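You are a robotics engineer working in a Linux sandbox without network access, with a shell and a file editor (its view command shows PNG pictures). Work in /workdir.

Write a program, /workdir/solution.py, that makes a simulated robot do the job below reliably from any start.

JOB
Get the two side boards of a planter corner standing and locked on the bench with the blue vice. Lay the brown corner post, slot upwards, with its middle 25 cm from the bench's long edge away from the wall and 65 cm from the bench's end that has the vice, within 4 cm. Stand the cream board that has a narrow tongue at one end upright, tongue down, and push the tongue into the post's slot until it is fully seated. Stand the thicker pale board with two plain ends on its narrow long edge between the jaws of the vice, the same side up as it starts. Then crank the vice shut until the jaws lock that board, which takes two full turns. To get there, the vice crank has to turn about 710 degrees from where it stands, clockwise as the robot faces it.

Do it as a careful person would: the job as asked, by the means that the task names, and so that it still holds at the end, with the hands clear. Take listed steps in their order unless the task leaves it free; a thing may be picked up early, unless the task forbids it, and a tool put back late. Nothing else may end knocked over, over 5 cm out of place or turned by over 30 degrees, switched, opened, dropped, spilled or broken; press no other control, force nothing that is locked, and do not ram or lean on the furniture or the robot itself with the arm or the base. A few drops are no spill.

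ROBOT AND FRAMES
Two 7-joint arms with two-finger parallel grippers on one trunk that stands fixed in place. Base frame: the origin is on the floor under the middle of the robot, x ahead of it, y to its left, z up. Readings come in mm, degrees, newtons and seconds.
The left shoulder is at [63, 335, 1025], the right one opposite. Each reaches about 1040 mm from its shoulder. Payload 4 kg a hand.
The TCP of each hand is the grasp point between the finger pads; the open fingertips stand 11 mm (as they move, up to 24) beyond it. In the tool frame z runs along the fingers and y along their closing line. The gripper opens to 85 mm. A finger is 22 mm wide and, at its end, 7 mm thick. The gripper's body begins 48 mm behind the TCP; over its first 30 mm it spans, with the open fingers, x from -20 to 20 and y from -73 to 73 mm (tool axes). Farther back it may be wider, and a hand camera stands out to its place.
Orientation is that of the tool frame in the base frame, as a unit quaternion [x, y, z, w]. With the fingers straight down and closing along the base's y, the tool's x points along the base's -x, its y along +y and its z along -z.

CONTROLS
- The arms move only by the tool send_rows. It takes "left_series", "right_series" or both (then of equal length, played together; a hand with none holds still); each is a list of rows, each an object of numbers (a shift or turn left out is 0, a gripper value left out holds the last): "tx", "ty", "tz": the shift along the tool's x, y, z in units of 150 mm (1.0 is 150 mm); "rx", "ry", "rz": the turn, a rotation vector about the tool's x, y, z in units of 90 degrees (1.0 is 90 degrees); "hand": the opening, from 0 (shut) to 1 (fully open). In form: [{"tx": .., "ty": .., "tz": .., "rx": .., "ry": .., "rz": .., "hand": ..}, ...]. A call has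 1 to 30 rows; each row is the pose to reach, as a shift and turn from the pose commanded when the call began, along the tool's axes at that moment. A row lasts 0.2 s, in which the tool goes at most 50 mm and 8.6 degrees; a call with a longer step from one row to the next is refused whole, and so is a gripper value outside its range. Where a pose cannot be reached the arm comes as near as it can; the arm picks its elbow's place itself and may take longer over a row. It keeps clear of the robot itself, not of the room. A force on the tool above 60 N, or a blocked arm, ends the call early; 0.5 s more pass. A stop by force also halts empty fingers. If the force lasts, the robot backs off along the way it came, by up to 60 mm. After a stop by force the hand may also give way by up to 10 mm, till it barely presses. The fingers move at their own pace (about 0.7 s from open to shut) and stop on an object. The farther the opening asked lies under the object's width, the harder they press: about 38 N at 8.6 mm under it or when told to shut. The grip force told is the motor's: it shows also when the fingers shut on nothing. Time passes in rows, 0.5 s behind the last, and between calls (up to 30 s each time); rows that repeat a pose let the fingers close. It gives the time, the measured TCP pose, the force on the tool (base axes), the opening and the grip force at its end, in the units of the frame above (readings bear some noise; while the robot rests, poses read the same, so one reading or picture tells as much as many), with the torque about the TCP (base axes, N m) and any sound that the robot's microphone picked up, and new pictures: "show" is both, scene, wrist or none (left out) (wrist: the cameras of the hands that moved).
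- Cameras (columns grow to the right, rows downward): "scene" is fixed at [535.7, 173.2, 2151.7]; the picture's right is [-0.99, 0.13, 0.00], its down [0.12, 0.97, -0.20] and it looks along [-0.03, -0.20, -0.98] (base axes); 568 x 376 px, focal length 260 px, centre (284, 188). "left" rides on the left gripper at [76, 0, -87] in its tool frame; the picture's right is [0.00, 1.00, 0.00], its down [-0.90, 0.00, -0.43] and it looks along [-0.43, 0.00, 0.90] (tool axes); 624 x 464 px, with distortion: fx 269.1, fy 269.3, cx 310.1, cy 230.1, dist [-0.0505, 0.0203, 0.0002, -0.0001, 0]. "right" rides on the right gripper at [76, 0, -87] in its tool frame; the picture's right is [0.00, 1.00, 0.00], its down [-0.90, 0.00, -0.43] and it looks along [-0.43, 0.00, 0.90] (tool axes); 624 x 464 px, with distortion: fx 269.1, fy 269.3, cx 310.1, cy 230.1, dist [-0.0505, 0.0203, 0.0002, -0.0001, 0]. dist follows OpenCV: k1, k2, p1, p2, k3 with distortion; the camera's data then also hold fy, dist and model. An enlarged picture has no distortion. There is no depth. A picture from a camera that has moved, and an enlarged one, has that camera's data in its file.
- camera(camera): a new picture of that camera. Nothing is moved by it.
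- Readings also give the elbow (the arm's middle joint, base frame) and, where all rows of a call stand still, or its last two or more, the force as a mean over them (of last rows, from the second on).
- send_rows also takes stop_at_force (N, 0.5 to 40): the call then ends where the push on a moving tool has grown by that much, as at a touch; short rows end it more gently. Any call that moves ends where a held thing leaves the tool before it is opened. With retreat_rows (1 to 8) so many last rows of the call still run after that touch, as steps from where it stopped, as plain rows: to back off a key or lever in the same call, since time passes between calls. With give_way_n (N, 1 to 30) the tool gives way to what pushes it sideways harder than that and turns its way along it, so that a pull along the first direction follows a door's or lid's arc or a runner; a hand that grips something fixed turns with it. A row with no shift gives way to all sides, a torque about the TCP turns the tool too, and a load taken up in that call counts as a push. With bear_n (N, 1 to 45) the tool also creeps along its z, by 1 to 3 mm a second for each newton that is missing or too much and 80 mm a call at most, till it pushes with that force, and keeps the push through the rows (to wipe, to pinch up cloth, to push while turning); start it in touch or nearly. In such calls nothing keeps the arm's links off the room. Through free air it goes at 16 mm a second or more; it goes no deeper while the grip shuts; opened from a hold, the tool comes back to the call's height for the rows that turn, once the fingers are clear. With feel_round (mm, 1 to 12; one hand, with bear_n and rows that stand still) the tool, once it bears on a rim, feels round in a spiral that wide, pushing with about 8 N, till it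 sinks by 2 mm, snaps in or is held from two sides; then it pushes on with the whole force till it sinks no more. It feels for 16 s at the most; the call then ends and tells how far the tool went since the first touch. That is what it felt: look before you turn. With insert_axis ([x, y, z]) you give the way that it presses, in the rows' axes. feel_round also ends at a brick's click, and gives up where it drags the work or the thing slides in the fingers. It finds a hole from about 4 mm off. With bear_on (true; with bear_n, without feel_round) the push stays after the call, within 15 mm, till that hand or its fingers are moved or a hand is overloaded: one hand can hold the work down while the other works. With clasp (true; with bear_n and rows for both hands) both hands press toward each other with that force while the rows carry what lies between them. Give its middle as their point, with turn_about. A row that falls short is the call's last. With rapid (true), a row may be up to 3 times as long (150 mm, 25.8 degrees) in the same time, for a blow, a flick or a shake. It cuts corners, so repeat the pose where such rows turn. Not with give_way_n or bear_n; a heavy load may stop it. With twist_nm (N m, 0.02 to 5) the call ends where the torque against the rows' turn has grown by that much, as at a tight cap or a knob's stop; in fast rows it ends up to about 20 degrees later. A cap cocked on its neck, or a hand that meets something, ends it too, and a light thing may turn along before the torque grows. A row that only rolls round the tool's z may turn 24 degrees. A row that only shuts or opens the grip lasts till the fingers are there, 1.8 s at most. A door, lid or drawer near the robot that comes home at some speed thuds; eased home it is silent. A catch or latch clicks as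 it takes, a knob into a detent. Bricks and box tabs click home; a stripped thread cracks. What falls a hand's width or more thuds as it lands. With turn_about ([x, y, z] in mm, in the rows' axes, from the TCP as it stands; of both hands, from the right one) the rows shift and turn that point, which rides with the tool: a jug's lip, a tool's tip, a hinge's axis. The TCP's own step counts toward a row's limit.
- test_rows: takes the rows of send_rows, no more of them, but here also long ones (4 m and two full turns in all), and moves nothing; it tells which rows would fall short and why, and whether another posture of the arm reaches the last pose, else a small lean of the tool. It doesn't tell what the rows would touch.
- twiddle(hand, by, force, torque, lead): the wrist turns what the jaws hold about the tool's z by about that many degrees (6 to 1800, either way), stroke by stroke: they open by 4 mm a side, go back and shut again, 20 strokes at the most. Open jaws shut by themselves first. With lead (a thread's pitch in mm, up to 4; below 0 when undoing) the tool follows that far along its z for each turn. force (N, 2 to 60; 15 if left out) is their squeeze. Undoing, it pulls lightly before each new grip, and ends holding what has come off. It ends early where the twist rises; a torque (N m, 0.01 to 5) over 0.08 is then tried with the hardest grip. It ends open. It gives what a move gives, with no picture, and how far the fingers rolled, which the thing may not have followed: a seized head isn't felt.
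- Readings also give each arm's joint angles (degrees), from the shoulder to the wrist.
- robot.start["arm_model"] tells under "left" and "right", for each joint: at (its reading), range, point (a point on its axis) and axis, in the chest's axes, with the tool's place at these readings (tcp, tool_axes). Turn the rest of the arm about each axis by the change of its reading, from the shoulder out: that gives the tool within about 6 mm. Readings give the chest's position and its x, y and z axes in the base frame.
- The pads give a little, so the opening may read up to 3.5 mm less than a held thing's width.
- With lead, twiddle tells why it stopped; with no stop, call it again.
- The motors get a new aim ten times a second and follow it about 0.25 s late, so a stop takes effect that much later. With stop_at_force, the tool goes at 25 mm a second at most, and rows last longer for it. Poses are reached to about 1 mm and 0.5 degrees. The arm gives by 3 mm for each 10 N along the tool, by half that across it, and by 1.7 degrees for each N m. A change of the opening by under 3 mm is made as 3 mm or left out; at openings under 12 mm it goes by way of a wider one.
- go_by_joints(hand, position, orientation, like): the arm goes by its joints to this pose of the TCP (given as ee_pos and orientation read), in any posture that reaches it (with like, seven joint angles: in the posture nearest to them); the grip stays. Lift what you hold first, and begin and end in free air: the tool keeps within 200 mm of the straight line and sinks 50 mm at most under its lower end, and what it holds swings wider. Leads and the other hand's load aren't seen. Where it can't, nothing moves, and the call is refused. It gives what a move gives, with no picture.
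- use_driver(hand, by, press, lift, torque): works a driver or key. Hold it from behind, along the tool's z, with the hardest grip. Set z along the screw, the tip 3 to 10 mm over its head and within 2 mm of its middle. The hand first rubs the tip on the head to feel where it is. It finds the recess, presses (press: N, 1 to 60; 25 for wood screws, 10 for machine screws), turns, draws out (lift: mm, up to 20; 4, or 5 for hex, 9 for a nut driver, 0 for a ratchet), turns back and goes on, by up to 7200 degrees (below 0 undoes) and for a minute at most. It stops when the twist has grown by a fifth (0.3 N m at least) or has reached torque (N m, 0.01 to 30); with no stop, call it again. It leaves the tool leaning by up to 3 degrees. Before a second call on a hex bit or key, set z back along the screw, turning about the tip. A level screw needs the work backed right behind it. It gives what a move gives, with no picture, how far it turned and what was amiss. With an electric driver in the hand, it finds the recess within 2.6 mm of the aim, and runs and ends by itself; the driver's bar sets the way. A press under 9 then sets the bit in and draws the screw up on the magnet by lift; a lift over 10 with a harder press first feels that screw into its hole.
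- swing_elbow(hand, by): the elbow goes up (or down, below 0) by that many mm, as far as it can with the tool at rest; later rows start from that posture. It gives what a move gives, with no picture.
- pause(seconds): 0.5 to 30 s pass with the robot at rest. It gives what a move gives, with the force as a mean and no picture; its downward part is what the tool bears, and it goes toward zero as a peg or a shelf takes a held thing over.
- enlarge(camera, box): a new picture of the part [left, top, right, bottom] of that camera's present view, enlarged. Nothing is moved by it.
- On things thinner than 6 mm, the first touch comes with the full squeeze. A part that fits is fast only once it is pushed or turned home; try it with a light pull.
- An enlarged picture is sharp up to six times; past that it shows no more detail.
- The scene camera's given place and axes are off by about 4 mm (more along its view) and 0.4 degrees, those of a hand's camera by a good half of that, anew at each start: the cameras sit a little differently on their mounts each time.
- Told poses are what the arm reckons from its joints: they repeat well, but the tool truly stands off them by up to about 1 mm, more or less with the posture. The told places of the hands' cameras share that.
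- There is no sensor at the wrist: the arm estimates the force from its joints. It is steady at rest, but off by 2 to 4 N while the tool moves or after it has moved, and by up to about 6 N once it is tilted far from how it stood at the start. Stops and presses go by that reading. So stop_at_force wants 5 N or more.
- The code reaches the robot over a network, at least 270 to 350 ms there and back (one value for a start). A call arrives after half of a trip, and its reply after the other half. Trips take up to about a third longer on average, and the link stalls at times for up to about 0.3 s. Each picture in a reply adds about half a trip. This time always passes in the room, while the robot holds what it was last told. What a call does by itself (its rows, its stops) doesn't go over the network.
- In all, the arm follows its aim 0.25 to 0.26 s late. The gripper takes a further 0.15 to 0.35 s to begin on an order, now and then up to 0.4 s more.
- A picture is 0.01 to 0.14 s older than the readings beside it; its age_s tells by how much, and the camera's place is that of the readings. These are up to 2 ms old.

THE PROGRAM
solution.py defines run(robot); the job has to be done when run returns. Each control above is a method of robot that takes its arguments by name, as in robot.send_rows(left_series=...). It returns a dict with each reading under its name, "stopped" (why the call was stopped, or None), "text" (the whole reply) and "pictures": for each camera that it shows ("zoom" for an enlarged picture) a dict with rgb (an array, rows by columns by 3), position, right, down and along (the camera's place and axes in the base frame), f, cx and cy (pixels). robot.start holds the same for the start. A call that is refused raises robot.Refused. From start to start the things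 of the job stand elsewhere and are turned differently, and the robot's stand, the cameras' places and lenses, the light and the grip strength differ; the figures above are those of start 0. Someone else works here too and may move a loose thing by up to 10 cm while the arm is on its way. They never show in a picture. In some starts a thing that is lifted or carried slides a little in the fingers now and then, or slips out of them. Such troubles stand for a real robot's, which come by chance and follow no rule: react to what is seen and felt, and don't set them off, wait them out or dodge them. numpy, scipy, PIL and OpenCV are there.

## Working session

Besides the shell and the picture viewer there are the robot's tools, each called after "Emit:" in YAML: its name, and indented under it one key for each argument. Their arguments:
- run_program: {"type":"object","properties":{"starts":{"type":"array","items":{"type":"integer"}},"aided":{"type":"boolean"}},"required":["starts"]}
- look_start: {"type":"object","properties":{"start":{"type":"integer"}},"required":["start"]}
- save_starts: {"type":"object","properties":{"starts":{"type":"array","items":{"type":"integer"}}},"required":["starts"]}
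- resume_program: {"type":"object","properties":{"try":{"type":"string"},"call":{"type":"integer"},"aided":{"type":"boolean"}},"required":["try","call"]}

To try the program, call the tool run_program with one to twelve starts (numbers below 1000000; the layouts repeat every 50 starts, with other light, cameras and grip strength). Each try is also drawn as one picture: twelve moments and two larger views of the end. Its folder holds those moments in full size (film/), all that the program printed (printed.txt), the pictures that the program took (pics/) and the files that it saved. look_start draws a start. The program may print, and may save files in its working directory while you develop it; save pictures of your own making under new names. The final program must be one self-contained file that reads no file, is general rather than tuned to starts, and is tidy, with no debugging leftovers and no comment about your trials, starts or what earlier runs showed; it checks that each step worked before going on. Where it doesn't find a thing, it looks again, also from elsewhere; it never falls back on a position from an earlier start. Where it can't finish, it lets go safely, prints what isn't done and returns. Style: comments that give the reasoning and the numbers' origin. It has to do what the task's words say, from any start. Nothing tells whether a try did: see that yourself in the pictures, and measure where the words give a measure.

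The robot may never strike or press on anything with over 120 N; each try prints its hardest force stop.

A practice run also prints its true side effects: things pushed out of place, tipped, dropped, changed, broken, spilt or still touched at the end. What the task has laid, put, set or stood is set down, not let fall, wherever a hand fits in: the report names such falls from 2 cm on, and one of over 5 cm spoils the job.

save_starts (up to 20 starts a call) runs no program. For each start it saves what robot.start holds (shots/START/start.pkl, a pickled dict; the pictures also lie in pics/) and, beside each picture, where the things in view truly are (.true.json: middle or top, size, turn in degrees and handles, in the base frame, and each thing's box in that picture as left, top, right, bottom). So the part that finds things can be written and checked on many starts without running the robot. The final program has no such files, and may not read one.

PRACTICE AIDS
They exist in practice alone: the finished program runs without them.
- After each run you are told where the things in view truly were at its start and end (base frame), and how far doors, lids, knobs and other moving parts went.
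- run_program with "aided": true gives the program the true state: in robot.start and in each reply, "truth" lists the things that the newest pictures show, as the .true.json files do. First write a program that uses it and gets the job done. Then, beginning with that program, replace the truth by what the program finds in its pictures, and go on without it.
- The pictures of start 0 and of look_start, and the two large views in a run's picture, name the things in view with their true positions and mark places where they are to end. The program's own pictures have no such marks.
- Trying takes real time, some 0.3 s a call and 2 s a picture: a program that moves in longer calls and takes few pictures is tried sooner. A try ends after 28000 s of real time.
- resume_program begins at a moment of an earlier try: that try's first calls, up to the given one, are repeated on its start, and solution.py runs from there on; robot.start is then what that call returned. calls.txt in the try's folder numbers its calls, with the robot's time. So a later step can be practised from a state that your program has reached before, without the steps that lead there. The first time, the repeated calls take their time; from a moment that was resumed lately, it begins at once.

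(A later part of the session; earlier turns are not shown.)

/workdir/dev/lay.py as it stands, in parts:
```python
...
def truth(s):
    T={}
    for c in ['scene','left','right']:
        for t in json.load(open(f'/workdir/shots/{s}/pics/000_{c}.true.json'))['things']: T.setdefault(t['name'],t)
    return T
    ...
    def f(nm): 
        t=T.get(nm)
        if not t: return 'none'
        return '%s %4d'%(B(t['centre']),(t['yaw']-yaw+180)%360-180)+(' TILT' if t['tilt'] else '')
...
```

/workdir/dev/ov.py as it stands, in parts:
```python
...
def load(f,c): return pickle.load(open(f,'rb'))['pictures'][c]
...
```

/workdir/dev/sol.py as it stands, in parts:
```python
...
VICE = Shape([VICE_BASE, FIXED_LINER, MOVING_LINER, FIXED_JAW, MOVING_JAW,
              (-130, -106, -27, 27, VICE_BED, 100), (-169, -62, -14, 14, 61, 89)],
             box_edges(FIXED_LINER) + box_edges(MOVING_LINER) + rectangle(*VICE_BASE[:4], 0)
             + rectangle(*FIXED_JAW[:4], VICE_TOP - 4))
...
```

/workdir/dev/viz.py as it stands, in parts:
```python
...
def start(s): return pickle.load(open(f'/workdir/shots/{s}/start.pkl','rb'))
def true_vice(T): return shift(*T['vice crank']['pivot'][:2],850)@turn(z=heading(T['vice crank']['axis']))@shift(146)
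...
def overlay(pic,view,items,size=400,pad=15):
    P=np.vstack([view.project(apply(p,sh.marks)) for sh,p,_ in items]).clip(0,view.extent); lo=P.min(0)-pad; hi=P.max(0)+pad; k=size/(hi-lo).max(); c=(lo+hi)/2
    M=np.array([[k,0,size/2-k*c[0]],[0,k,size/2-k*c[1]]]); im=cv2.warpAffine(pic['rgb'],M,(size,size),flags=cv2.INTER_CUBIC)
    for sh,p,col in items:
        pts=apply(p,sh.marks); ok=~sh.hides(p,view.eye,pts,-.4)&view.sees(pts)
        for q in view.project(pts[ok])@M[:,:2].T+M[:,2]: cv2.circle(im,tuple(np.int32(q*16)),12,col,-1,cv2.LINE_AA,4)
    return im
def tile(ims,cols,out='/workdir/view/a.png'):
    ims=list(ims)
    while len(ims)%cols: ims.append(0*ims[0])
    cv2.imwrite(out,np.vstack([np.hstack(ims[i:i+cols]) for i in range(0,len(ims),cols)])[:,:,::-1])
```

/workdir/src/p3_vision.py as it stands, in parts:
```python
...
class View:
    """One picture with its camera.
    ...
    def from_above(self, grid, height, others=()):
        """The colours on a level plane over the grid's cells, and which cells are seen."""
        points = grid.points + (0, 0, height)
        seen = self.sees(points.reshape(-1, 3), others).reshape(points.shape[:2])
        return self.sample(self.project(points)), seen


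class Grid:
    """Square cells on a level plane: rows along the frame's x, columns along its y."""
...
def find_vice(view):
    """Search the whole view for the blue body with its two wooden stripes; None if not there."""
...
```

```bash
cd /workdir; ls; ls src dev runs | head -80
```

```text
dev
pics
runs
shots
solution.py
src
start0
view
dev:
build.sh
c1.py
camchk.py
e1.py
e2.py
e3.py
e4.py
e5.py
e6.py
e7.py
k1.py
lay.py
m1.py
m2.py
m3.py
ortho.py
ov.py
sheet.py
sol.py
t1.py
t_vice.py
viz.py
xlib.py

runs:
002_start1
004_start0
005_start0
006_start0
007_start0
008_start0
009_start0
010_start0
011_start0

src:
p0_head.py
p1_geom.py
p2_things.py
p3_vision.py
```

```bash
cd /workdir; cat src/p0_head.py src/p1_geom.py src/p2_things.py src/p3_vision.py
```

```text
"""Set up the planter corner: lay the post, seat the tongued board, clamp the plain board.

All poses are 4x4 matrices in the robot's base frame; lengths are mm and angles degrees.
"""
import functools
import itertools
from dataclasses import dataclass

import cv2
import numpy as np
from scipy import ndimage
from scipy.spatial.transform import Rotation


# ---------------------------------------------------------------------------- geometry

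def shift(x=0.0, y=0.0, z=0.0):
    pose = np.eye(4)
    pose[:3, 3] = x, y, z
    return pose


def turn(x=0.0, y=0.0, z=0.0):
    """The turn by the rotation vector (x, y, z)."""
    pose = np.eye(4)
    pose[:3, :3] = cv2.Rodrigues(np.radians([float(x), float(y), float(z)]))[0]
    return pose


def invert(pose):
    inverse = np.eye(4)
    inverse[:3, :3] = pose[:3, :3].T
    inverse[:3, 3] = -pose[:3, :3].T @ pose[:3, 3]
    return inverse


def apply(pose, points):
    return np.asarray(points, float) @ pose[:3, :3].T + pose[:3, 3]


def place_of(pose):
    return pose[:3, 3]


def turn_of(pose):
    return Rotation.from_matrix(pose[:3, :3]).as_rotvec(degrees=True)


def heading(vector):
    return np.degrees(np.arctan2(vector[1], vector[0]))


def wrap(angle, period=360.0):
    return (angle + period / 2) % period - period / 2


def apart(a, b):
    """Distance and angle between two poses."""
    cosine = (np.sum(a[:3, :3] * b[:3, :3]) - 1) / 2
    return np.linalg.norm(a[:3, 3] - b[:3, 3]), np.degrees(np.arccos(np.clip(cosine, -1, 1)))


def line(a, b, step=30.0, angle=7.0):
    """Evenly spaced poses after a, up to b, at most step and angle apart."""
    distance, turned = apart(a, b)
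    count = max(1, int(np.ceil(max(distance / step, turned / angle))))
    axis = turn_of(invert(a) @ b)
    return [shift(*(place_of(b) - place_of(a)) * k / count) @ a @ turn(*axis * k / count)
            for k in range(1, count + 1)]


def through(poses, step=30.0, angle=7.0):
    return [pose for a, b in zip(poses, poses[1:]) for pose in line(a, b, step, angle)]


def box_edges(box):
    """The twelve edges of a box (x0, x1, y0, y1, z0, z1)."""
    corners = list(itertools.product(box[0:2], box[2:4], box[4:6]))
    return [(corners[i], corners[i | bit]) for i in range(8) for bit in (1, 2, 4) if not i & bit]


def along_edges(edges, spacing, inset=0.0):
    """Points along straight edges, and each point's direction."""
    points, directions = [], []
    for a, b in np.array(edges, float):
        length = np.linalg.norm(b - a)
        direction = (b - a) / length
        steps = np.linspace(inset, length - inset, int(np.ceil(length / spacing)) + 1)
        points.append(a + steps[:, None] * direction)
        directions.append(np.tile(direction, (len(steps), 1)))
    return np.vstack(points), np.vstack(directions)


class Shape:
    """A rigid thing: boxes that fill it, and the edges by which a camera knows it."""

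    def __init__(self, boxes, edges=None, spacing=6.0):
        boxes = np.array(boxes, float)
        self.low, self.high = boxes[:, 0::2], boxes[:, 1::2]
        self.size = self.high.max(0) - self.low.min(0)
        outline = [edge for box in boxes for edge in box_edges(box)]
        self.skin = along_edges(outline, 16.0)[0]
        # Corners are bevelled and blurred, so the marks keep 3 mm away from them.
        self.marks, self.mark_directions = along_edges(edges or outline, spacing, inset=3.0)

    def distance(self, pose, points):
        """Each point's distance from the thing; below zero inside it."""
        local = apply(invert(pose), points)[:, None]
        beyond = np.maximum(self.low - local, local - self.high)
        outside = np.sqrt((np.maximum(beyond, 0) ** 2).sum(2))
        return (outside + np.minimum(beyond.max(2), 0)).min(1)

    def hides(self, pose, eye, points, grow):
        """Whether the thing, grown all round, lies between the eye and each point."""
        back = invert(pose)
        start = apply(back, eye)
        rays = (apply(back, points) - start)[:, None] + 1e-9
        a, b = (self.low - grow - start) / rays, (self.high + grow - start) / rays
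        enter, leave = np.minimum(a, b).max(2), np.maximum(a, b).min(2)
        return ((enter < leave) & (enter > 0) & (enter < 1)).any(1)


def rectangle(x0, x1, y0, y1, z):
    corners = [(x0, y0, z), (x1, y0, z), (x1, y1, z), (x0, y1, z)]
    return list(zip(corners, corners[1:] + corners[:1]))


# ---------------------------------------------------------------------------- the things
# Sizes were measured in close pictures from several sides. Where things stand is found anew
# in every run.

BENCH_Z = 850.0
BENCH_DEPTH = 750.0
BENCH_LENGTH = 2000.0

# The parts, each about the middle of its bounding box, x along its length and z up as it
# first lies. The slot is in the post's top; the tongue is at the cream board's +x end.
POST_BOX = (-150, 150, -40, 40, -32.5, 32.5)
POST = Shape([POST_BOX], box_edges(POST_BOX) + 2 * rectangle(-20, 20, -10, 10, 32.5))
SHOULDER = 61.0
TONGUE_TIP = 99.0
TONGUED = Shape([(-99, SHOULDER, -28, 28, -15, 15), (SHOULDER, TONGUE_TIP, -19.5, 19.5, -9.5, 9.5)],
                spacing=4.0)
PLAIN = Shape([(-130, 130, -22.5, 22.5, -35, 35)])
NAMES = {POST: "post", TONGUED: "tongued board", PLAIN: "plain board"}

# The open vice, about the point of the bench top under the middle of its gap, x along the
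# screw and away from the crank.
VICE_BED = 50.0
VICE_TOP = 109.0
VICE_BASE = (-130, 101, -76, 76, 0, VICE_BED)
FIXED_LINER = (32.5, 40.5, -83, 83, VICE_BED, VICE_TOP)
MOVING_LINER = (-40.5, -32.5, -83, 83, VICE_BED, VICE_TOP)
FIXED_JAW = (42, 99, -76, 76, VICE_BED, VICE_TOP - 2)
MOVING_JAW = (-62, -42, -76, 76, VICE_BED, VICE_TOP - 2)
VICE = Shape([VICE_BASE, FIXED_LINER, MOVING_LINER, FIXED_JAW, MOVING_JAW,
              (-130, -106, -27, 27, VICE_BED, 100), (-169, -62, -14, 14, 61, 89)],
             box_edges(FIXED_LINER) + box_edges(MOVING_LINER) + rectangle(*VICE_BASE[:4], 0)
             + rectangle(*FIXED_JAW[:4], VICE_TOP - 4))


def fingertip(opening):
    """How far the fingertips stand beyond the TCP.

    They ride on 57 mm links: 11 mm when open and 24 mm at most, as the gripper's data say.
    """
    return np.sqrt(57.0 ** 2 - (opening / 2 - 5.8) ** 2) - 32.6


@functools.lru_cache(maxsize=None)
def hand_shape(opening):
    """The gripper in its tool frame, from its data and a picture taken by the other hand."""
    half, tip = opening / 2, fingertip(opening)
    finger = [(-11, 11, half, half + 7, tip - 38, tip),
              (-8, 8, half + 7, half + 13, tip - 38, tip - 7),
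              (-18, 18, half, half + 32, -48, tip - 38)]
    mirrored = [(x0, x1, -y1, -y0, z0, z1) for x0, x1, y0, y1, z0, z1 in finger]
    body = [(-20, 20, -74, 74, -92, -48), (-38, 38, -38, 38, -165, -92),
            (-56, -38, -18, 18, -120, -82)]
    return Shape(finger + mirrored + body)


HAND_CAMERA = Shape([(38, 102, -25, 25, -125, -82)])


# ---------------------------------------------------------------------------- vision

def contrast_along_rows(colours):
    """Change of colour per pixel. Woods differ less in hue than in light, so hue counts double."""
    return np.linalg.norm((colours[:, 2:] - colours[:, :-2]) * (0.5, 1.0, 1.0), axis=2)


class View:
    """One picture with its camera.

    Colours are kept as logarithms, so that exposure and colour cast only add constants:
    light (brightness), red (red over green) and yellow (green over blue).
    """

    def __init__(self, picture, correction=np.eye(4), blinds=()):
        told = shift(*picture["position"])
        axes = np.array([picture["right"], picture["down"], picture["along"]], float).T
        told[:3, :3] = Rotation.from_matrix(axes).as_matrix()
        self.pose = told @ correction
        self.eye = place_of(self.pose)
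        self.focal = np.array([picture["f"], picture.get("fy", picture["f"])])
        self.centre = np.array([picture["cx"], picture["cy"]]) - 0.5
        self.distortion = picture.get("dist", np.zeros(5))
        self.blinds = list(blinds)
        rgb = np.log(cv2.GaussianBlur(np.float32(picture["rgb"]), (0, 0), 0.7) + 8)
        self.colour = np.dstack([rgb.mean(2), rgb[..., 0] - rgb[..., 1], rgb[..., 1] - rgb[..., 2]])
        self.extent = np.array(self.colour.shape[1::-1])
        self.grain = np.median(contrast_along_rows(self.colour))

    def project(self, points):
        local = apply(invert(self.pose), points)
        x, y = np.moveaxis(local[..., :2] / np.maximum(local[..., 2:], 1e-3), -1, 0)
        k1, k2, p1, p2, k3 = self.distortion
        r2 = np.minimum(x * x + y * y, 9.0)
        gain = 1 + r2 * (k1 + r2 * (k2 + r2 * k3))
        bent = np.stack([x * gain + 2 * p1 * x * y + p2 * (r2 + 2 * x * x),
                         y * gain + 2 * p2 * x * y + p1 * (r2 + 2 * y * y)], -1)
        return np.clip(self.centre + self.focal * bent, -1e4, 1e4)

    def sees(self, points, others=()):
        """Whether each point is in the picture, and not behind the hand or the other things."""
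        pixels = self.project(points)
        seen = ((pixels > 2) & (pixels < self.extent - 3)).all(1)
        for shape, pose in [*self.blinds, *others]:
            seen[seen] = ~shape.hides(pose, self.eye, points[seen], 2.0)
        return seen

    def sample(self, pixels):
        pixels = np.float32(pixels)
        return cv2.remap(self.colour, pixels[..., 0], pixels[..., 1], cv2.INTER_LINEAR,
                         borderMode=cv2.BORDER_REPLICATE)

    def from_above(self, grid, height, others=()):
        """The colours on a level plane over the grid's cells, and which cells are seen."""
        points = grid.points + (0, 0, height)
        seen = self.sees(points.reshape(-1, 3), others).reshape(points.shape[:2])
        return self.sample(self.project(points)), seen


class Grid:
    """Square cells on a level plane: rows along the frame's x, columns along its y."""

    def __init__(self, frame, x0, x1, y0, y1, cell):
        self.frame = frame @ shift(x0, y0)
        self.cell = cell
        self.x, self.y = np.meshgrid(np.arange(x0, x1, cell), np.arange(y0, y1, cell), indexing="ij")
        self.points = apply(frame, np.dstack([self.x, self.y, 0 * self.x]))

    def indices(self, points):
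        return apply(invert(self.frame), points)[:, :2].T / self.cell


def best_matches(grid, image, seen, pattern, radius, yaws, count):
    """Slide and turn a pattern over an image; return the best (score, pose), well apart.

    pattern(x, y) gives a list of (mask, weight); the score is the weighted sum of the image's
    means over the masks. Each mask has to be at least one third in sight.
    """
    steps = np.arange(-(radius // grid.cell), radius // grid.cell + 1) * grid.cell
    x, y = np.meshgrid(steps, steps, indexing="ij")
    weights = np.float32(seen)
    values = np.float32(image) * weights
    best, best_yaw = np.full(seen.shape, -9.0), np.zeros(seen.shape)
    for yaw in yaws:
        c, s = np.cos(np.radians(yaw)), np.sin(np.radians(yaw))
        score = np.zeros(seen.shape)
        for mask, weight in pattern(c * x + s * y, c * y - s * x):
            kernel = np.float32(mask) / mask.sum()
            total, share = (cv2.filter2D(layer, -1, kernel, borderType=cv2.BORDER_CONSTANT)
                            for layer in (values, weights))
            score += np.where(share > 1 / 3, weight * total / np.maximum(share, 0.1), -9.0)
        best_yaw[score > best] = yaw
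        best = np.maximum(best, score)
    matches = []
    for _ in range(count):
        cell = np.unravel_index(best.argmax(), best.shape)
        matches.append((best[cell], grid.frame @ shift(*np.multiply(cell, grid.cell))
                        @ turn(z=best_yaw[cell])))
        best[np.hypot(grid.x - grid.x[cell], grid.y - grid.y[cell]) < 60] = -9.0
    return matches


def within(x, y, box, grow=0.0):
    return (x > box[0] - grow) & (x < box[1] + grow) & (y > box[2] - grow) & (y < box[3] + grow)


@dataclass
class Fit:
    pose: np.ndarray
    support: float      # share of the marks in sight that lie on an edge of the picture
    in_sight: float     # share of the marks facing the camera that the picture shows


def edge_profiles(view, pixels, normals, reach):
    """Contrast per pixel across each mark, from -reach to +reach, averaged along the edge."""
    tangents = normals[:, ::-1] * (1, -1)
    across = pixels[:, None] + np.arange(-reach - 1, reach + 2)[:, None] * normals[:, None]
    colours = np.mean([view.sample(across + k * tangents[:, None]) for k in (-3, -1.5, 0, 1.5, 3)], 0)
    return contrast_along_rows(colours)


def fit_edges(view, shape, pose, spans, others=(), pivot=None):
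    """Move a shape until its edges lie on the picture's.

    spans tells how far it may be off along and about the axes of pivot (by default level axes
    through its middle); 0 holds that freedom fixed. Two ever finer searches over the three
    widest freedoms find the right edges, and least squares then gets below a pixel.
    """
    spans = np.array(spans, float)
    free = np.flatnonzero(spans)
    pivot = shift(*place_of(pose)) if pivot is None else pivot
    offset = np.zeros(len(free))

    def moved(values):
        six = np.zeros(6)
        six[free] = values * spans[free]
        return pivot @ shift(*six[:3]) @ turn(*six[3:]) @ invert(pivot) @ pose

    for scale in (1.0, 0.25, 0, 0, 0):
        now = moved(offset)
        points = apply(now, shape.marks)
        facing = ~shape.hides(now, view.eye, points, -0.4)
        seen = facing & view.sees(points, others)
        if seen.sum() < 12:
            return Fit(pose, 0.0, 0.0)
        pixels = view.project(points[seen])
        tangents = view.project(apply(now, shape.marks + shape.mark_directions)[seen]) - pixels
        normals = tangents[:, ::-1] * (1, -1) / (np.linalg.norm(tangents, axis=1)[:, None] + 1e-9)
        slopes = np.array([((view.project(apply(moved(offset + 0.01 * unit), shape.marks[seen]))
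                             - pixels) * normals).sum(1) / 0.01 for unit in np.eye(len(free))]).T
        reach = int(np.clip(scale * np.abs(slopes[:, :3]).sum(1).max(), 3, 90))
        contrast = edge_profiles(view, pixels, normals, reach)
        # An edge is a crest of the contrast that stands well above the picture's grain.
        strength = contrast ** 2 / (contrast ** 2 + (2.5 * view.grain) ** 2)
        crests = strength * (contrast >= ndimage.maximum_filter1d(contrast, 3, axis=1))
        rows = np.arange(len(pixels))
        if scale:
            width = max(1.0, scale * np.abs(slopes[:, :3]).mean(0).max() / 9)
            kernel = np.maximum(0, 1 - np.abs(np.arange(-12, 13)) / (width + 1))
            votes = ndimage.grey_dilation(crests, structure=kernel[None] - 1, mode="constant").clip(0)
            trials = scale * np.array(list(itertools.product(np.linspace(-1, 1, 15),
                                                             repeat=min(3, len(free)))))
            columns = np.rint(trials @ slopes[:, :3].T).astype(int) + reach
            offset[:3] += trials[votes[rows, columns.clip(0, 2 * reach)].sum(1).argmax()]
            continue
        nearness = np.exp(-0.5 * (np.arange(-reach, reach + 1) / 1.5) ** 2)
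        peak = (crests * nearness)[:, 1:-1].argmax(1) + 1
        before, at, after = (contrast[rows, peak + k] for k in (-1, 0, 1))
        errors = peak - reach + np.clip((after - before) / (2 * (2 * at - before - after) + 1e-9), -.5, .5)
        weights = crests[rows, peak] / (1 + errors ** 2)
        # Neighbouring marks share their errors, hence the firm pull back to the given pose.
        normal = slopes.T @ (weights[:, None] * slopes) + 4 * np.eye(len(free))
        offset += np.linalg.solve(normal, slopes.T @ (weights * errors) - 4 * offset)
    support = np.mean(crests[rows, peak] * (np.abs(errors) < 1.5))
    return Fit(moved(offset), support, seen.sum() / facing.sum())


def level(spread, angle):
    """The spans of a thing that lies on the bench."""
    return spread, spread, 0, 0, 0, angle


def find_vice(view):
    """Search the whole view for the blue body with its two wooden stripes; None if not there."""
    grid = Grid(shift(z=BENCH_Z), -200, 1200, -1100, 1100, 6.0)
    colour, seen = view.from_above(grid, VICE_TOP - 10)

    def pattern(x, y):
        liners = within(x, y, FIXED_LINER, 2) | within(x, y, MOVING_LINER, 2)
        body = within(x, y, VICE_BASE) & ~within(np.abs(x), y, FIXED_LINER, 8)
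        around = within(x, y, VICE_BASE, 30) & ~within(x, y, VICE_BASE, 6)
        return [(liners & (np.abs(y) < 50), 0.3), (around, 0.7), (body, -1.0)]

    fits = []
    for score, pose in best_matches(grid, colour[..., 1] + colour[..., 2], seen, pattern, 220,
                                    range(-90, 91, 5), 3):
        # The body is 0.46 bluer than the bench; near half of that contrast has to be there.
        if score > 0.2:
            fits.append(fit_edges(view, VICE, pose, level(15, 5)))
    return max(fits, key=lambda fit: fit.support, default=None)
```

```bash
cd /workdir; cat dev/build.sh dev/lay.py dev/viz.py dev/t_vice.py dev/xlib.py dev/sheet.py
```

```text
#!/bin/sh
cd /workdir/src; cat p*.py > ../dev/sol.py
import json,pickle,numpy as np,glob
def truth(s):
    T={}
    for c in ['scene','left','right']:
        for t in json.load(open(f'/workdir/shots/{s}/pics/000_{c}.true.json'))['things']: T.setdefault(t['name'],t)
    return T
if __name__=='__main__':
  for s in range(40):
    T=truth(s)
    d=pickle.load(open(f'shots/{s}/start.pkl','rb'))
    cr=T['vice crank']; n=np.array(cr['axis'][:2]); n/=np.linalg.norm(n); e=np.array([-n[1],n[0]])
    o=np.array(cr['pivot'][:2])+45*n-190*e
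    yaw=np.degrees(np.arctan2(n[1],n[0]))
    def B(p): 
        q=np.array(p[:2])-o; return '(%4d,%4d)'%(q@n,q@e)
    def f(nm): 
        t=T.get(nm)
        if not t: return 'none'
        return '%s %4d'%(B(t['centre']),(t['yaw']-yaw+180)%360-180)+(' TILT' if t['tilt'] else '')
    sc=[t['name'] for t in json.load(open(f'/workdir/shots/{s}/pics/000_scene.true.json'))['things']]
    print(s,'yaw %d'%yaw,'rob',B([0,0]),'post',f('mortised post'),'ten',f('tenoned rail'),'door',f('door rail'),cr['pivot'],cr['handles'][0][2], 'missing',{'mortised post','joinery bench top','tenoned rail','mortise','door rail','vice jaws','vice crank','vice jaw'}-set(sc), 'f',d['pictures']['scene']['f'],d['pictures']['scene']['rgb'].shape[:2],d['pictures']['left']['f'],d['pictures']['left']['rgb'].shape[:2],d['pictures']['scene']['position'])
    if s==0: S0={k:v.get('size') for k,v in T.items()}
    for k,v in T.items():
        if v.get('size')!=S0.get(k): print('   size',k,v.get('size'))
from sol import *
import pickle,time
from lay import truth
np.set_printoptions(suppress=True,precision=1,linewidth=200)
def start(s): return pickle.load(open(f'/workdir/shots/{s}/start.pkl','rb'))
def true_vice(T): return shift(*T['vice crank']['pivot'][:2],850)@turn(z=heading(T['vice crank']['axis']))@shift(146)
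TN={POST:'mortised post',TONGUED:'tenoned rail',PLAIN:'door rail'}
def true_pose(T,sh): t=T[TN[sh]]; return shift(*t['centre'][:2],850+sh.size[2]/2)@turn(z=t['yaw'])
def overlay(pic,view,items,size=400,pad=15):
    P=np.vstack([view.project(apply(p,sh.marks)) for sh,p,_ in items]).clip(0,view.extent); lo=P.min(0)-pad; hi=P.max(0)+pad; k=size/(hi-lo).max(); c=(lo+hi)/2
    M=np.array([[k,0,size/2-k*c[0]],[0,k,size/2-k*c[1]]]); im=cv2.warpAffine(pic['rgb'],M,(size,size),flags=cv2.INTER_CUBIC)
    for sh,p,col in items:
        pts=apply(p,sh.marks); ok=~sh.hides(p,view.eye,pts,-.4)&view.sees(pts)
        for q in view.project(pts[ok])@M[:,:2].T+M[:,2]: cv2.circle(im,tuple(np.int32(q*16)),12,col,-1,cv2.LINE_AA,4)
    return im
def tile(ims,cols,out='/workdir/view/a.png'):
    ims=list(ims)
    while len(ims)%cols: ims.append(0*ims[0])
    cv2.imwrite(out,np.vstack([np.hstack(ims[i:i+cols]) for i in range(0,len(ims),cols)])[:,:,::-1])
from sol import *
import pickle,time
from lay import truth
np.set_printoptions(suppress=True,precision=1,linewidth=200)
for s in range(40):
    d=pickle.load(open(f'../shots/{s}/start.pkl','rb')); T=truth(s); t0=time.time()
    v=View(d['pictures']['scene']); f=find_vice(v)
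    ax=T['vice crank']['axis']; V=shift(*T['vice crank']['pivot'][:2],850)@turn(z=heading(ax))@shift(146)
    if f is None: print(s,None); continue
    e=invert(V)@f.pose
    print(s,e[:2,3],'%.1f s%.2f v%.2f'%(heading(e[:,0]),f.support,f.in_sight),end=' | ' if s%4<3 else '\n')
print(time.time()-t0)
import numpy as np, cv2, pickle, time
from scipy.spatial.transform import Rotation as Rot
def Rz(a): return Rot.from_euler('z',a,degrees=True).as_matrix()
def Ry(a): return Rot.from_euler('y',a,degrees=True).as_matrix()
def Rx(a): return Rot.from_euler('x',a,degrees=True).as_matrix()
DOWN=np.diag([-1.,1,-1])
class X:
    def __init__(s,robot):
        s.r=robot; s.s=dict(robot.start); s.n=0; s.q=False; s.log=[]
    def up(s,rep):
        s.s.update(rep); s.last=rep
        if rep.get('stopped'): print('   STOPPED',rep['stopped'][:150])
        return rep
    def pose(s,h): return np.array(s.s[h+'_ee_pos'],float), Rot.from_quat(s.s[h+'_orientation']).as_matrix()
    def rows(s,h,poses,grip=None):
        p0,R0=s.pose(h); out=[]
        for p,R in poses:
            t=R0.T@(np.array(p)-p0)/150; r=Rot.from_matrix(R0.T@R).as_rotvec(degrees=True)/90
            d=dict(zip(['tx','ty','tz','rx','ry','rz'],map(float,[*t,*r])))
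            if grip is not None: d['hand']=grip/85
            out.append(d)
        return out
    def move(s,h,p,R=None,step=35,rs=7,grip=None,**kw):
        p0,R0=s.pose(h); p=np.array(p,float)
        if R is None: R=R0
        rv=Rot.from_matrix(R0.T@R).as_rotvec()
        n=max(1,int(np.ceil(max(np.linalg.norm(p-p0)/step,np.degrees(np.linalg.norm(rv))/rs))))
        P=[(p0+(p-p0)*k/n,R0@Rot.from_rotvec(rv*k/n).as_matrix()) for k in range(1,n+1)]
        for i in range(0,n,25):
            rep=s.up(s.r.send_rows(**{h+'_series':s.rows(h,P[i:i+25],grip)},**kw))
            if rep.get('stopped'): break
        p1,R1=s.pose(h)
        print('mv',np.round(p).astype(int),'e',np.round(p1-p,1),'%.1f'%np.degrees(Rot.from_matrix(R1.T@R).magnitude()),'F',s.s[h+'_ft_force'],'w',s.s[h+'_gripper_width'],s.s[h+'_gripper_force'],*(['q',np.round(s.s[h+'_joint angles']).astype(int)] if s.q else []))
        return rep
    def grip(s,h,w):
        rep=s.up(s.r.send_rows(**{h+'_series':[{'hand':w/85}]}))
        print('grip',h,w,s.s[h+'_gripper_width'],s.s[h+'_gripper_force'],'F',s.s[h+'_ft_force'])
        return rep
    def pic(s,c,name=None):
        rep=s.up(s.r.camera(camera=c)); s.save(rep,name or c); return rep['pictures'][c]
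    def zoom(s,c,box,name=None):
        rep=s.up(s.r.enlarge(camera=c,box=box)); s.save(rep,name or 'z'+c); return rep['pictures']['zoom']
    def save(s,rep,name):
        s.n+=1
        pickle.dump({k:v for k,v in s.s.items()},open('x%02d_%s.pkl'%(s.n,name),'wb'))
class Kin:
    def __init__(s,start,h):
        m=start['arm_model'][h]; C=np.array(start['chest axes'],float).T; o=np.array(start['chest position'],float)
        s.q0=np.array(m['at']); s.rng=np.array(m['range']); s.pt=np.array(m['point'])@C.T+o; s.ax=np.array(m['axis'])@C.T
        s.ax/=np.linalg.norm(s.ax,axis=1)[:,None]
        s.p=C@np.array(m['tcp'])+o; s.R=C@np.array(m['tool_axes']).T
    def fk(s,q):
        R=np.eye(3); t=np.zeros(3); P=[];A=[]
        Rs=Rot.from_rotvec(s.ax*np.radians(np.array(q)-s.q0)[:,None]).as_matrix()
        for i in range(7):
            P.append(R@s.pt[i]+t); A.append(R@s.ax[i])
            t=t+R@(s.pt[i]-Rs[i]@s.pt[i]); R=R@Rs[i]
        return R@s.p+t,R@s.R,np.array(P),np.array(A)
    def ik(s,p,R,q,it=60):
        q=np.array(q,float)
        for k in range(it):
            p1,R1,P,A=s.fk(q)
            e=np.r_[(p-p1)/300,Rot.from_matrix(R@R1.T).as_rotvec()]
            if np.linalg.norm(e)<1e-3: break
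            J=np.vstack([np.cross(A,p1-P).T/300,A.T])
            dq=J.T@np.linalg.solve(J@J.T+1e-3*np.eye(6),e)
            dq*=min(1,.3/np.abs(dq).max())
            q=np.clip(q+np.degrees(dq),s.rng[:,0]+1,s.rng[:,1]-1)
        return q,np.linalg.norm(e)
    def best(s,p,R):
        out=[]
        for j7 in(-120,0,120):
            for j6 in (90,-60):
                q,e=s.ik(np.array(p,float),R,[0,30,0,70,0,j6,j7])
                if e<2e-3: out.append((abs(q[2])+.5*abs(q[4])+.1*abs(q[6]),q))
        return min(out,key=lambda a:a[0])[1] if out else None
def jump(x,h,p,R):
    q=Kin(x.r.start,h).best(p,R)
    if q is None: print('no ik',p); return
    try:
        x.up(x.r.go_by_joints(hand=h,position=list(map(float,p)),orientation=Rot.from_matrix(R).as_quat().tolist(),like=q.tolist()))
    except x.r.Refused as e: print('refused',e); return
    p1,R1=x.pose(h)
    print('jump',h,p,np.round(p1-p,1),'like',np.round(q),'got',x.s[h+'_joint angles'],'t',x.s['time_s'])
U=Rz(180)@DOWN
def tr(x,*names):
    for t in x.last.get('truth',[]):
        if t['name'] in names: print('     ',t['name'],t.get('centre'),t.get('yaw'),t.get('tilt'),t.get('foot_top_z'),t.get('now'))

def get(x,name):
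    t=[t for t in x.last['truth'] if t['name']==name][0]; return np.array(t['centre']),t['yaw']
import sys,glob
from PIL import Image,ImageDraw
def sheet(fs,cols=3,out='/workdir/view/a.png',sc=1.0):
    w,h=int(624*sc),int(464*sc)
    im=Image.new('RGB',(w*cols,h*((len(fs)+cols-1)//cols)))
    for i,f in enumerate(fs):
        a=Image.open(f); a.thumbnail((w,h)); ImageDraw.Draw(a).text((3,3),f.split('/')[-1],fill=(255,0,0)); im.paste(a,(w*(i%cols),h*(i//cols)))
    im.save(out)
if __name__=='__main__':
    d=sys.argv[1]
    if d=='last': d=sorted(glob.glob('/workdir/runs/*'))[-1]
    fs=sorted(f for f in glob.glob(d+'/pics/*.png') if '000_' not in f)
    if len(sys.argv)>2: fs=eval('fs[%s]'%sys.argv[2]) if ',' not in sys.argv[2] else [fs[int(i)] for i in sys.argv[2].split(',') if i]
    print([f.split('/')[-1] for f in fs])
    sheet(fs,int(sys.argv[3]) if len(sys.argv)>3 else 3,sc=float(sys.argv[4]) if len(sys.argv)>4 else 1)
```

```bash
cd /workdir; sh dev/build.sh; cd dev; python3 t_vice.py; cat t1.py; python3 -c "
import json
print(json.dumps(json.load(open('../shots/0/pics/000_scene.true.json')))[:3000])"
```

```text
0 [ 8.3 25.2] -0.5 s0.84 v1.00 | 1 [ 0.3 -2.3] 0.8 s0.80 v1.00 | 2 [-2.3  2.3] -0.5 s0.84 v1.00 | 3 [  7.1 -26.5] -1.0 s0.73 v1.00
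4 [ 4.4 23.4] 1.2 s0.73 v1.00 | 5 [ 7.1 33.9] -0.0 s0.66 v1.00 | 6 [ 13.3 -38.9] -0.6 s0.64 v1.00 | 7 [  7.1 -14.2] -2.2 s0.80 v1.00
8 [ 13.3 -21.9] -1.3 s0.64 v1.00 | 9 [-0.1 29.3] 0.9 s0.75 v1.00 | 10 [  8.5 -17.1] -0.2 s0.84 v1.00 | 11 [-0.4 39.2] 0.6 s0.85 v1.00
12 [-4.  30.5] 1.4 s0.74 v1.00 | 13 [ 7.3 10.6] -1.8 s0.59 v1.00 | 14 [10.5 -7.1] -0.0 s0.88 v1.00 | 15 [-7.9 -1.1] 0.1 s0.89 v1.00
16 [ -0.8 -16.4] -0.3 s0.69 v1.00 | 17 [-0.4  8.2] 0.5 s0.91 v1.00 | 18 [ 2.7 33.5] 0.4 s0.73 v1.00 | 19 [5.2 1.3] -0.2 s0.85 v1.00
20 [  8.9 -25.8] -0.5 s0.72 v1.00 | 21 [ 1.6 44.1] 2.4 s0.73 v1.00 | 22 [12.3  5.9] -0.1 s0.96 v1.00 | 23 [-0.1 23. ] 0.3 s0.67 v1.00
24 [-11.4  35.1] 2.1 s0.72 v1.00 | 25 [2. 1.] 0.1 s0.93 v1.00 | 26 [11.1 29.7] 0.3 s0.80 v1.00 | 27 [-3.4  8.2] -0.4 s0.94 v1.00
28 [-9.9 33. ] 1.2 s0.85 v1.00 | 29 [ 5.1 46.5] -0.7 s0.80 v1.00 | 30 [2.  3.4] -0.7 s0.86 v1.00 | 31 [ -4.7 -21.6] 0.7 s0.77 v1.00
32 [ 1.8 38.1] 0.7 s0.80 v1.00 | 33 [ 7.7 19.8] -0.0 s0.79 v1.00 | 34 [6.  3.9] 0.1 s0.85 v1.00 | 35 [ 9.4 41.2] -0.5 s0.71 v1.00
36 [5.5 8. ] -1.3 s0.73 v1.00 | 37 [ 2.4 -5.9] -1.4 s0.81 v1.00 | 38 [14.4 -3.5] 0.3 s0.89 v1.00 | 39 [ 5.4 -9. ] 0.4 s0.76 v1.00
1.562075138092041
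from viz import *
import sol
ims=[]
for s in [0,3,11,29]:
    d=start(s); v=View(d['pictures']['scene']); old=sol.fit_edges; got=[]
    def spy(view,shape,pose,*a,**k): f=old(view,shape,pose,*a,**k); got.append((pose,f)); return f
    sol.fit_edges=spy; f=find_vice(v); sol.fit_edges=old
    V=true_vice(truth(s))
    for p,f in got: print(s,(invert(V)@p)[:2,3],(invert(V)@f.pose)[:2,3],'%.2f'%f.support)
    ims.append(overlay(d['pictures']['scene'],v,[(VICE,got[0][1].pose,(0,255,0))]))
tile(ims,4)
{"time_s": 0.0, "things": [{"name": "mortised post", "centre": [518.0, 122.0, 882.0], "size": [300.0, 80.0, 65.0], "yaw": -98.0, "tilt": 0, "foot_top_z": [850.0, 915.0], "box": [275, 197, 293, 262]}, {"name": "joinery bench top", "top": [830.0, 500.0, 850.0], "size": [1940.0, 690.0], "yaw": -90.0}, {"name": "tenoned rail", "centre": [686.0, 471.0, 865.0], "size": [198.0, 56.0, 30.0], "yaw": 115.0, "tilt": 0, "foot_top_z": [850.0, 880.0], "box": [241, 286, 271, 332]}, {"name": "mortise", "top": [518.0, 122.0, 875.0], "size": [40.0, 20.0], "yaw": -98.0}, {"name": "door rail", "centre": [768.0, -23.0, 885.0], "size": [260.0, 45.0, 70.0], "yaw": -133.0, "tilt": 0, "foot_top_z": [850.0, 920.0], "box": [208, 181, 251, 230]}, {"name": "vice jaws", "top": [586.0, -280.0, 900.0], "size": [150.0, 60.0], "yaw": -90.0}, {"name": "vice crank", "centre": [399.0, -280.0, 974.0], "handles": [[360.0, -280.0, 1008.0]], "moves": "turns", "axis": [1.0, 0.0, 0.0], "pivot": [440.0, -280.0, 925.0], "now": 0.0, "shut_open": [0.0, 1800.0], "box": [287, 135, 316, 150]}, {"name": "vice jaw", "centre": [536.0, -280.0, 930.0], "moves": "slides", "axis": [1.0, 0.0, 0.0], "now": 0.0, "shut_open": [0.0, 50.0], "box": [266, 130, 277, 166]}]}
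```

View /workdir/start0/pics/000_scene.png

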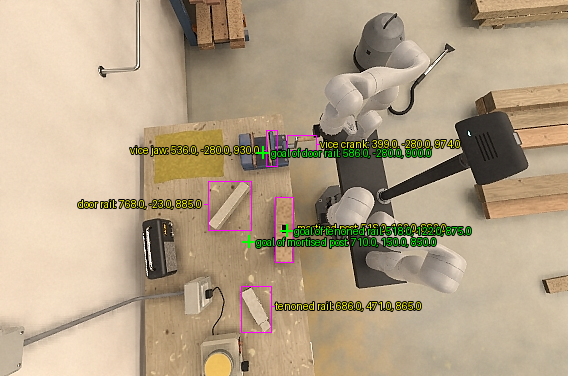

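```bash
cd /workdir/dev; cat > t2.py <<'E'
from viz import *
ims=[]
for s in [0,6,21,29]:
    d=start(s); v=View(d['pictures']['scene']); f=find_vice(v); V=true_vice(truth(s))
    ims.append(overlay(d['pictures']['scene'],v,[(VICE,f.pose,(0,255,0)),(VICE,V,(255,0,0))]))
for s in [0,6,21,29]:
    d=start(s); v=View(d['pictures']['scene']);  V=true_vice(truth(s))
    g=Grid(V,-300,200,-250,250,1.25); c,seen=v.from_above(g,99)
    im=np.clip((c[...,1]+c[...,2])*250+100,0,255).astype(np.uint8)
    ims.append(np.dstack([im]*3))
tile(ims,4)
E
python3 t2.py
```

```text
(no output)
```

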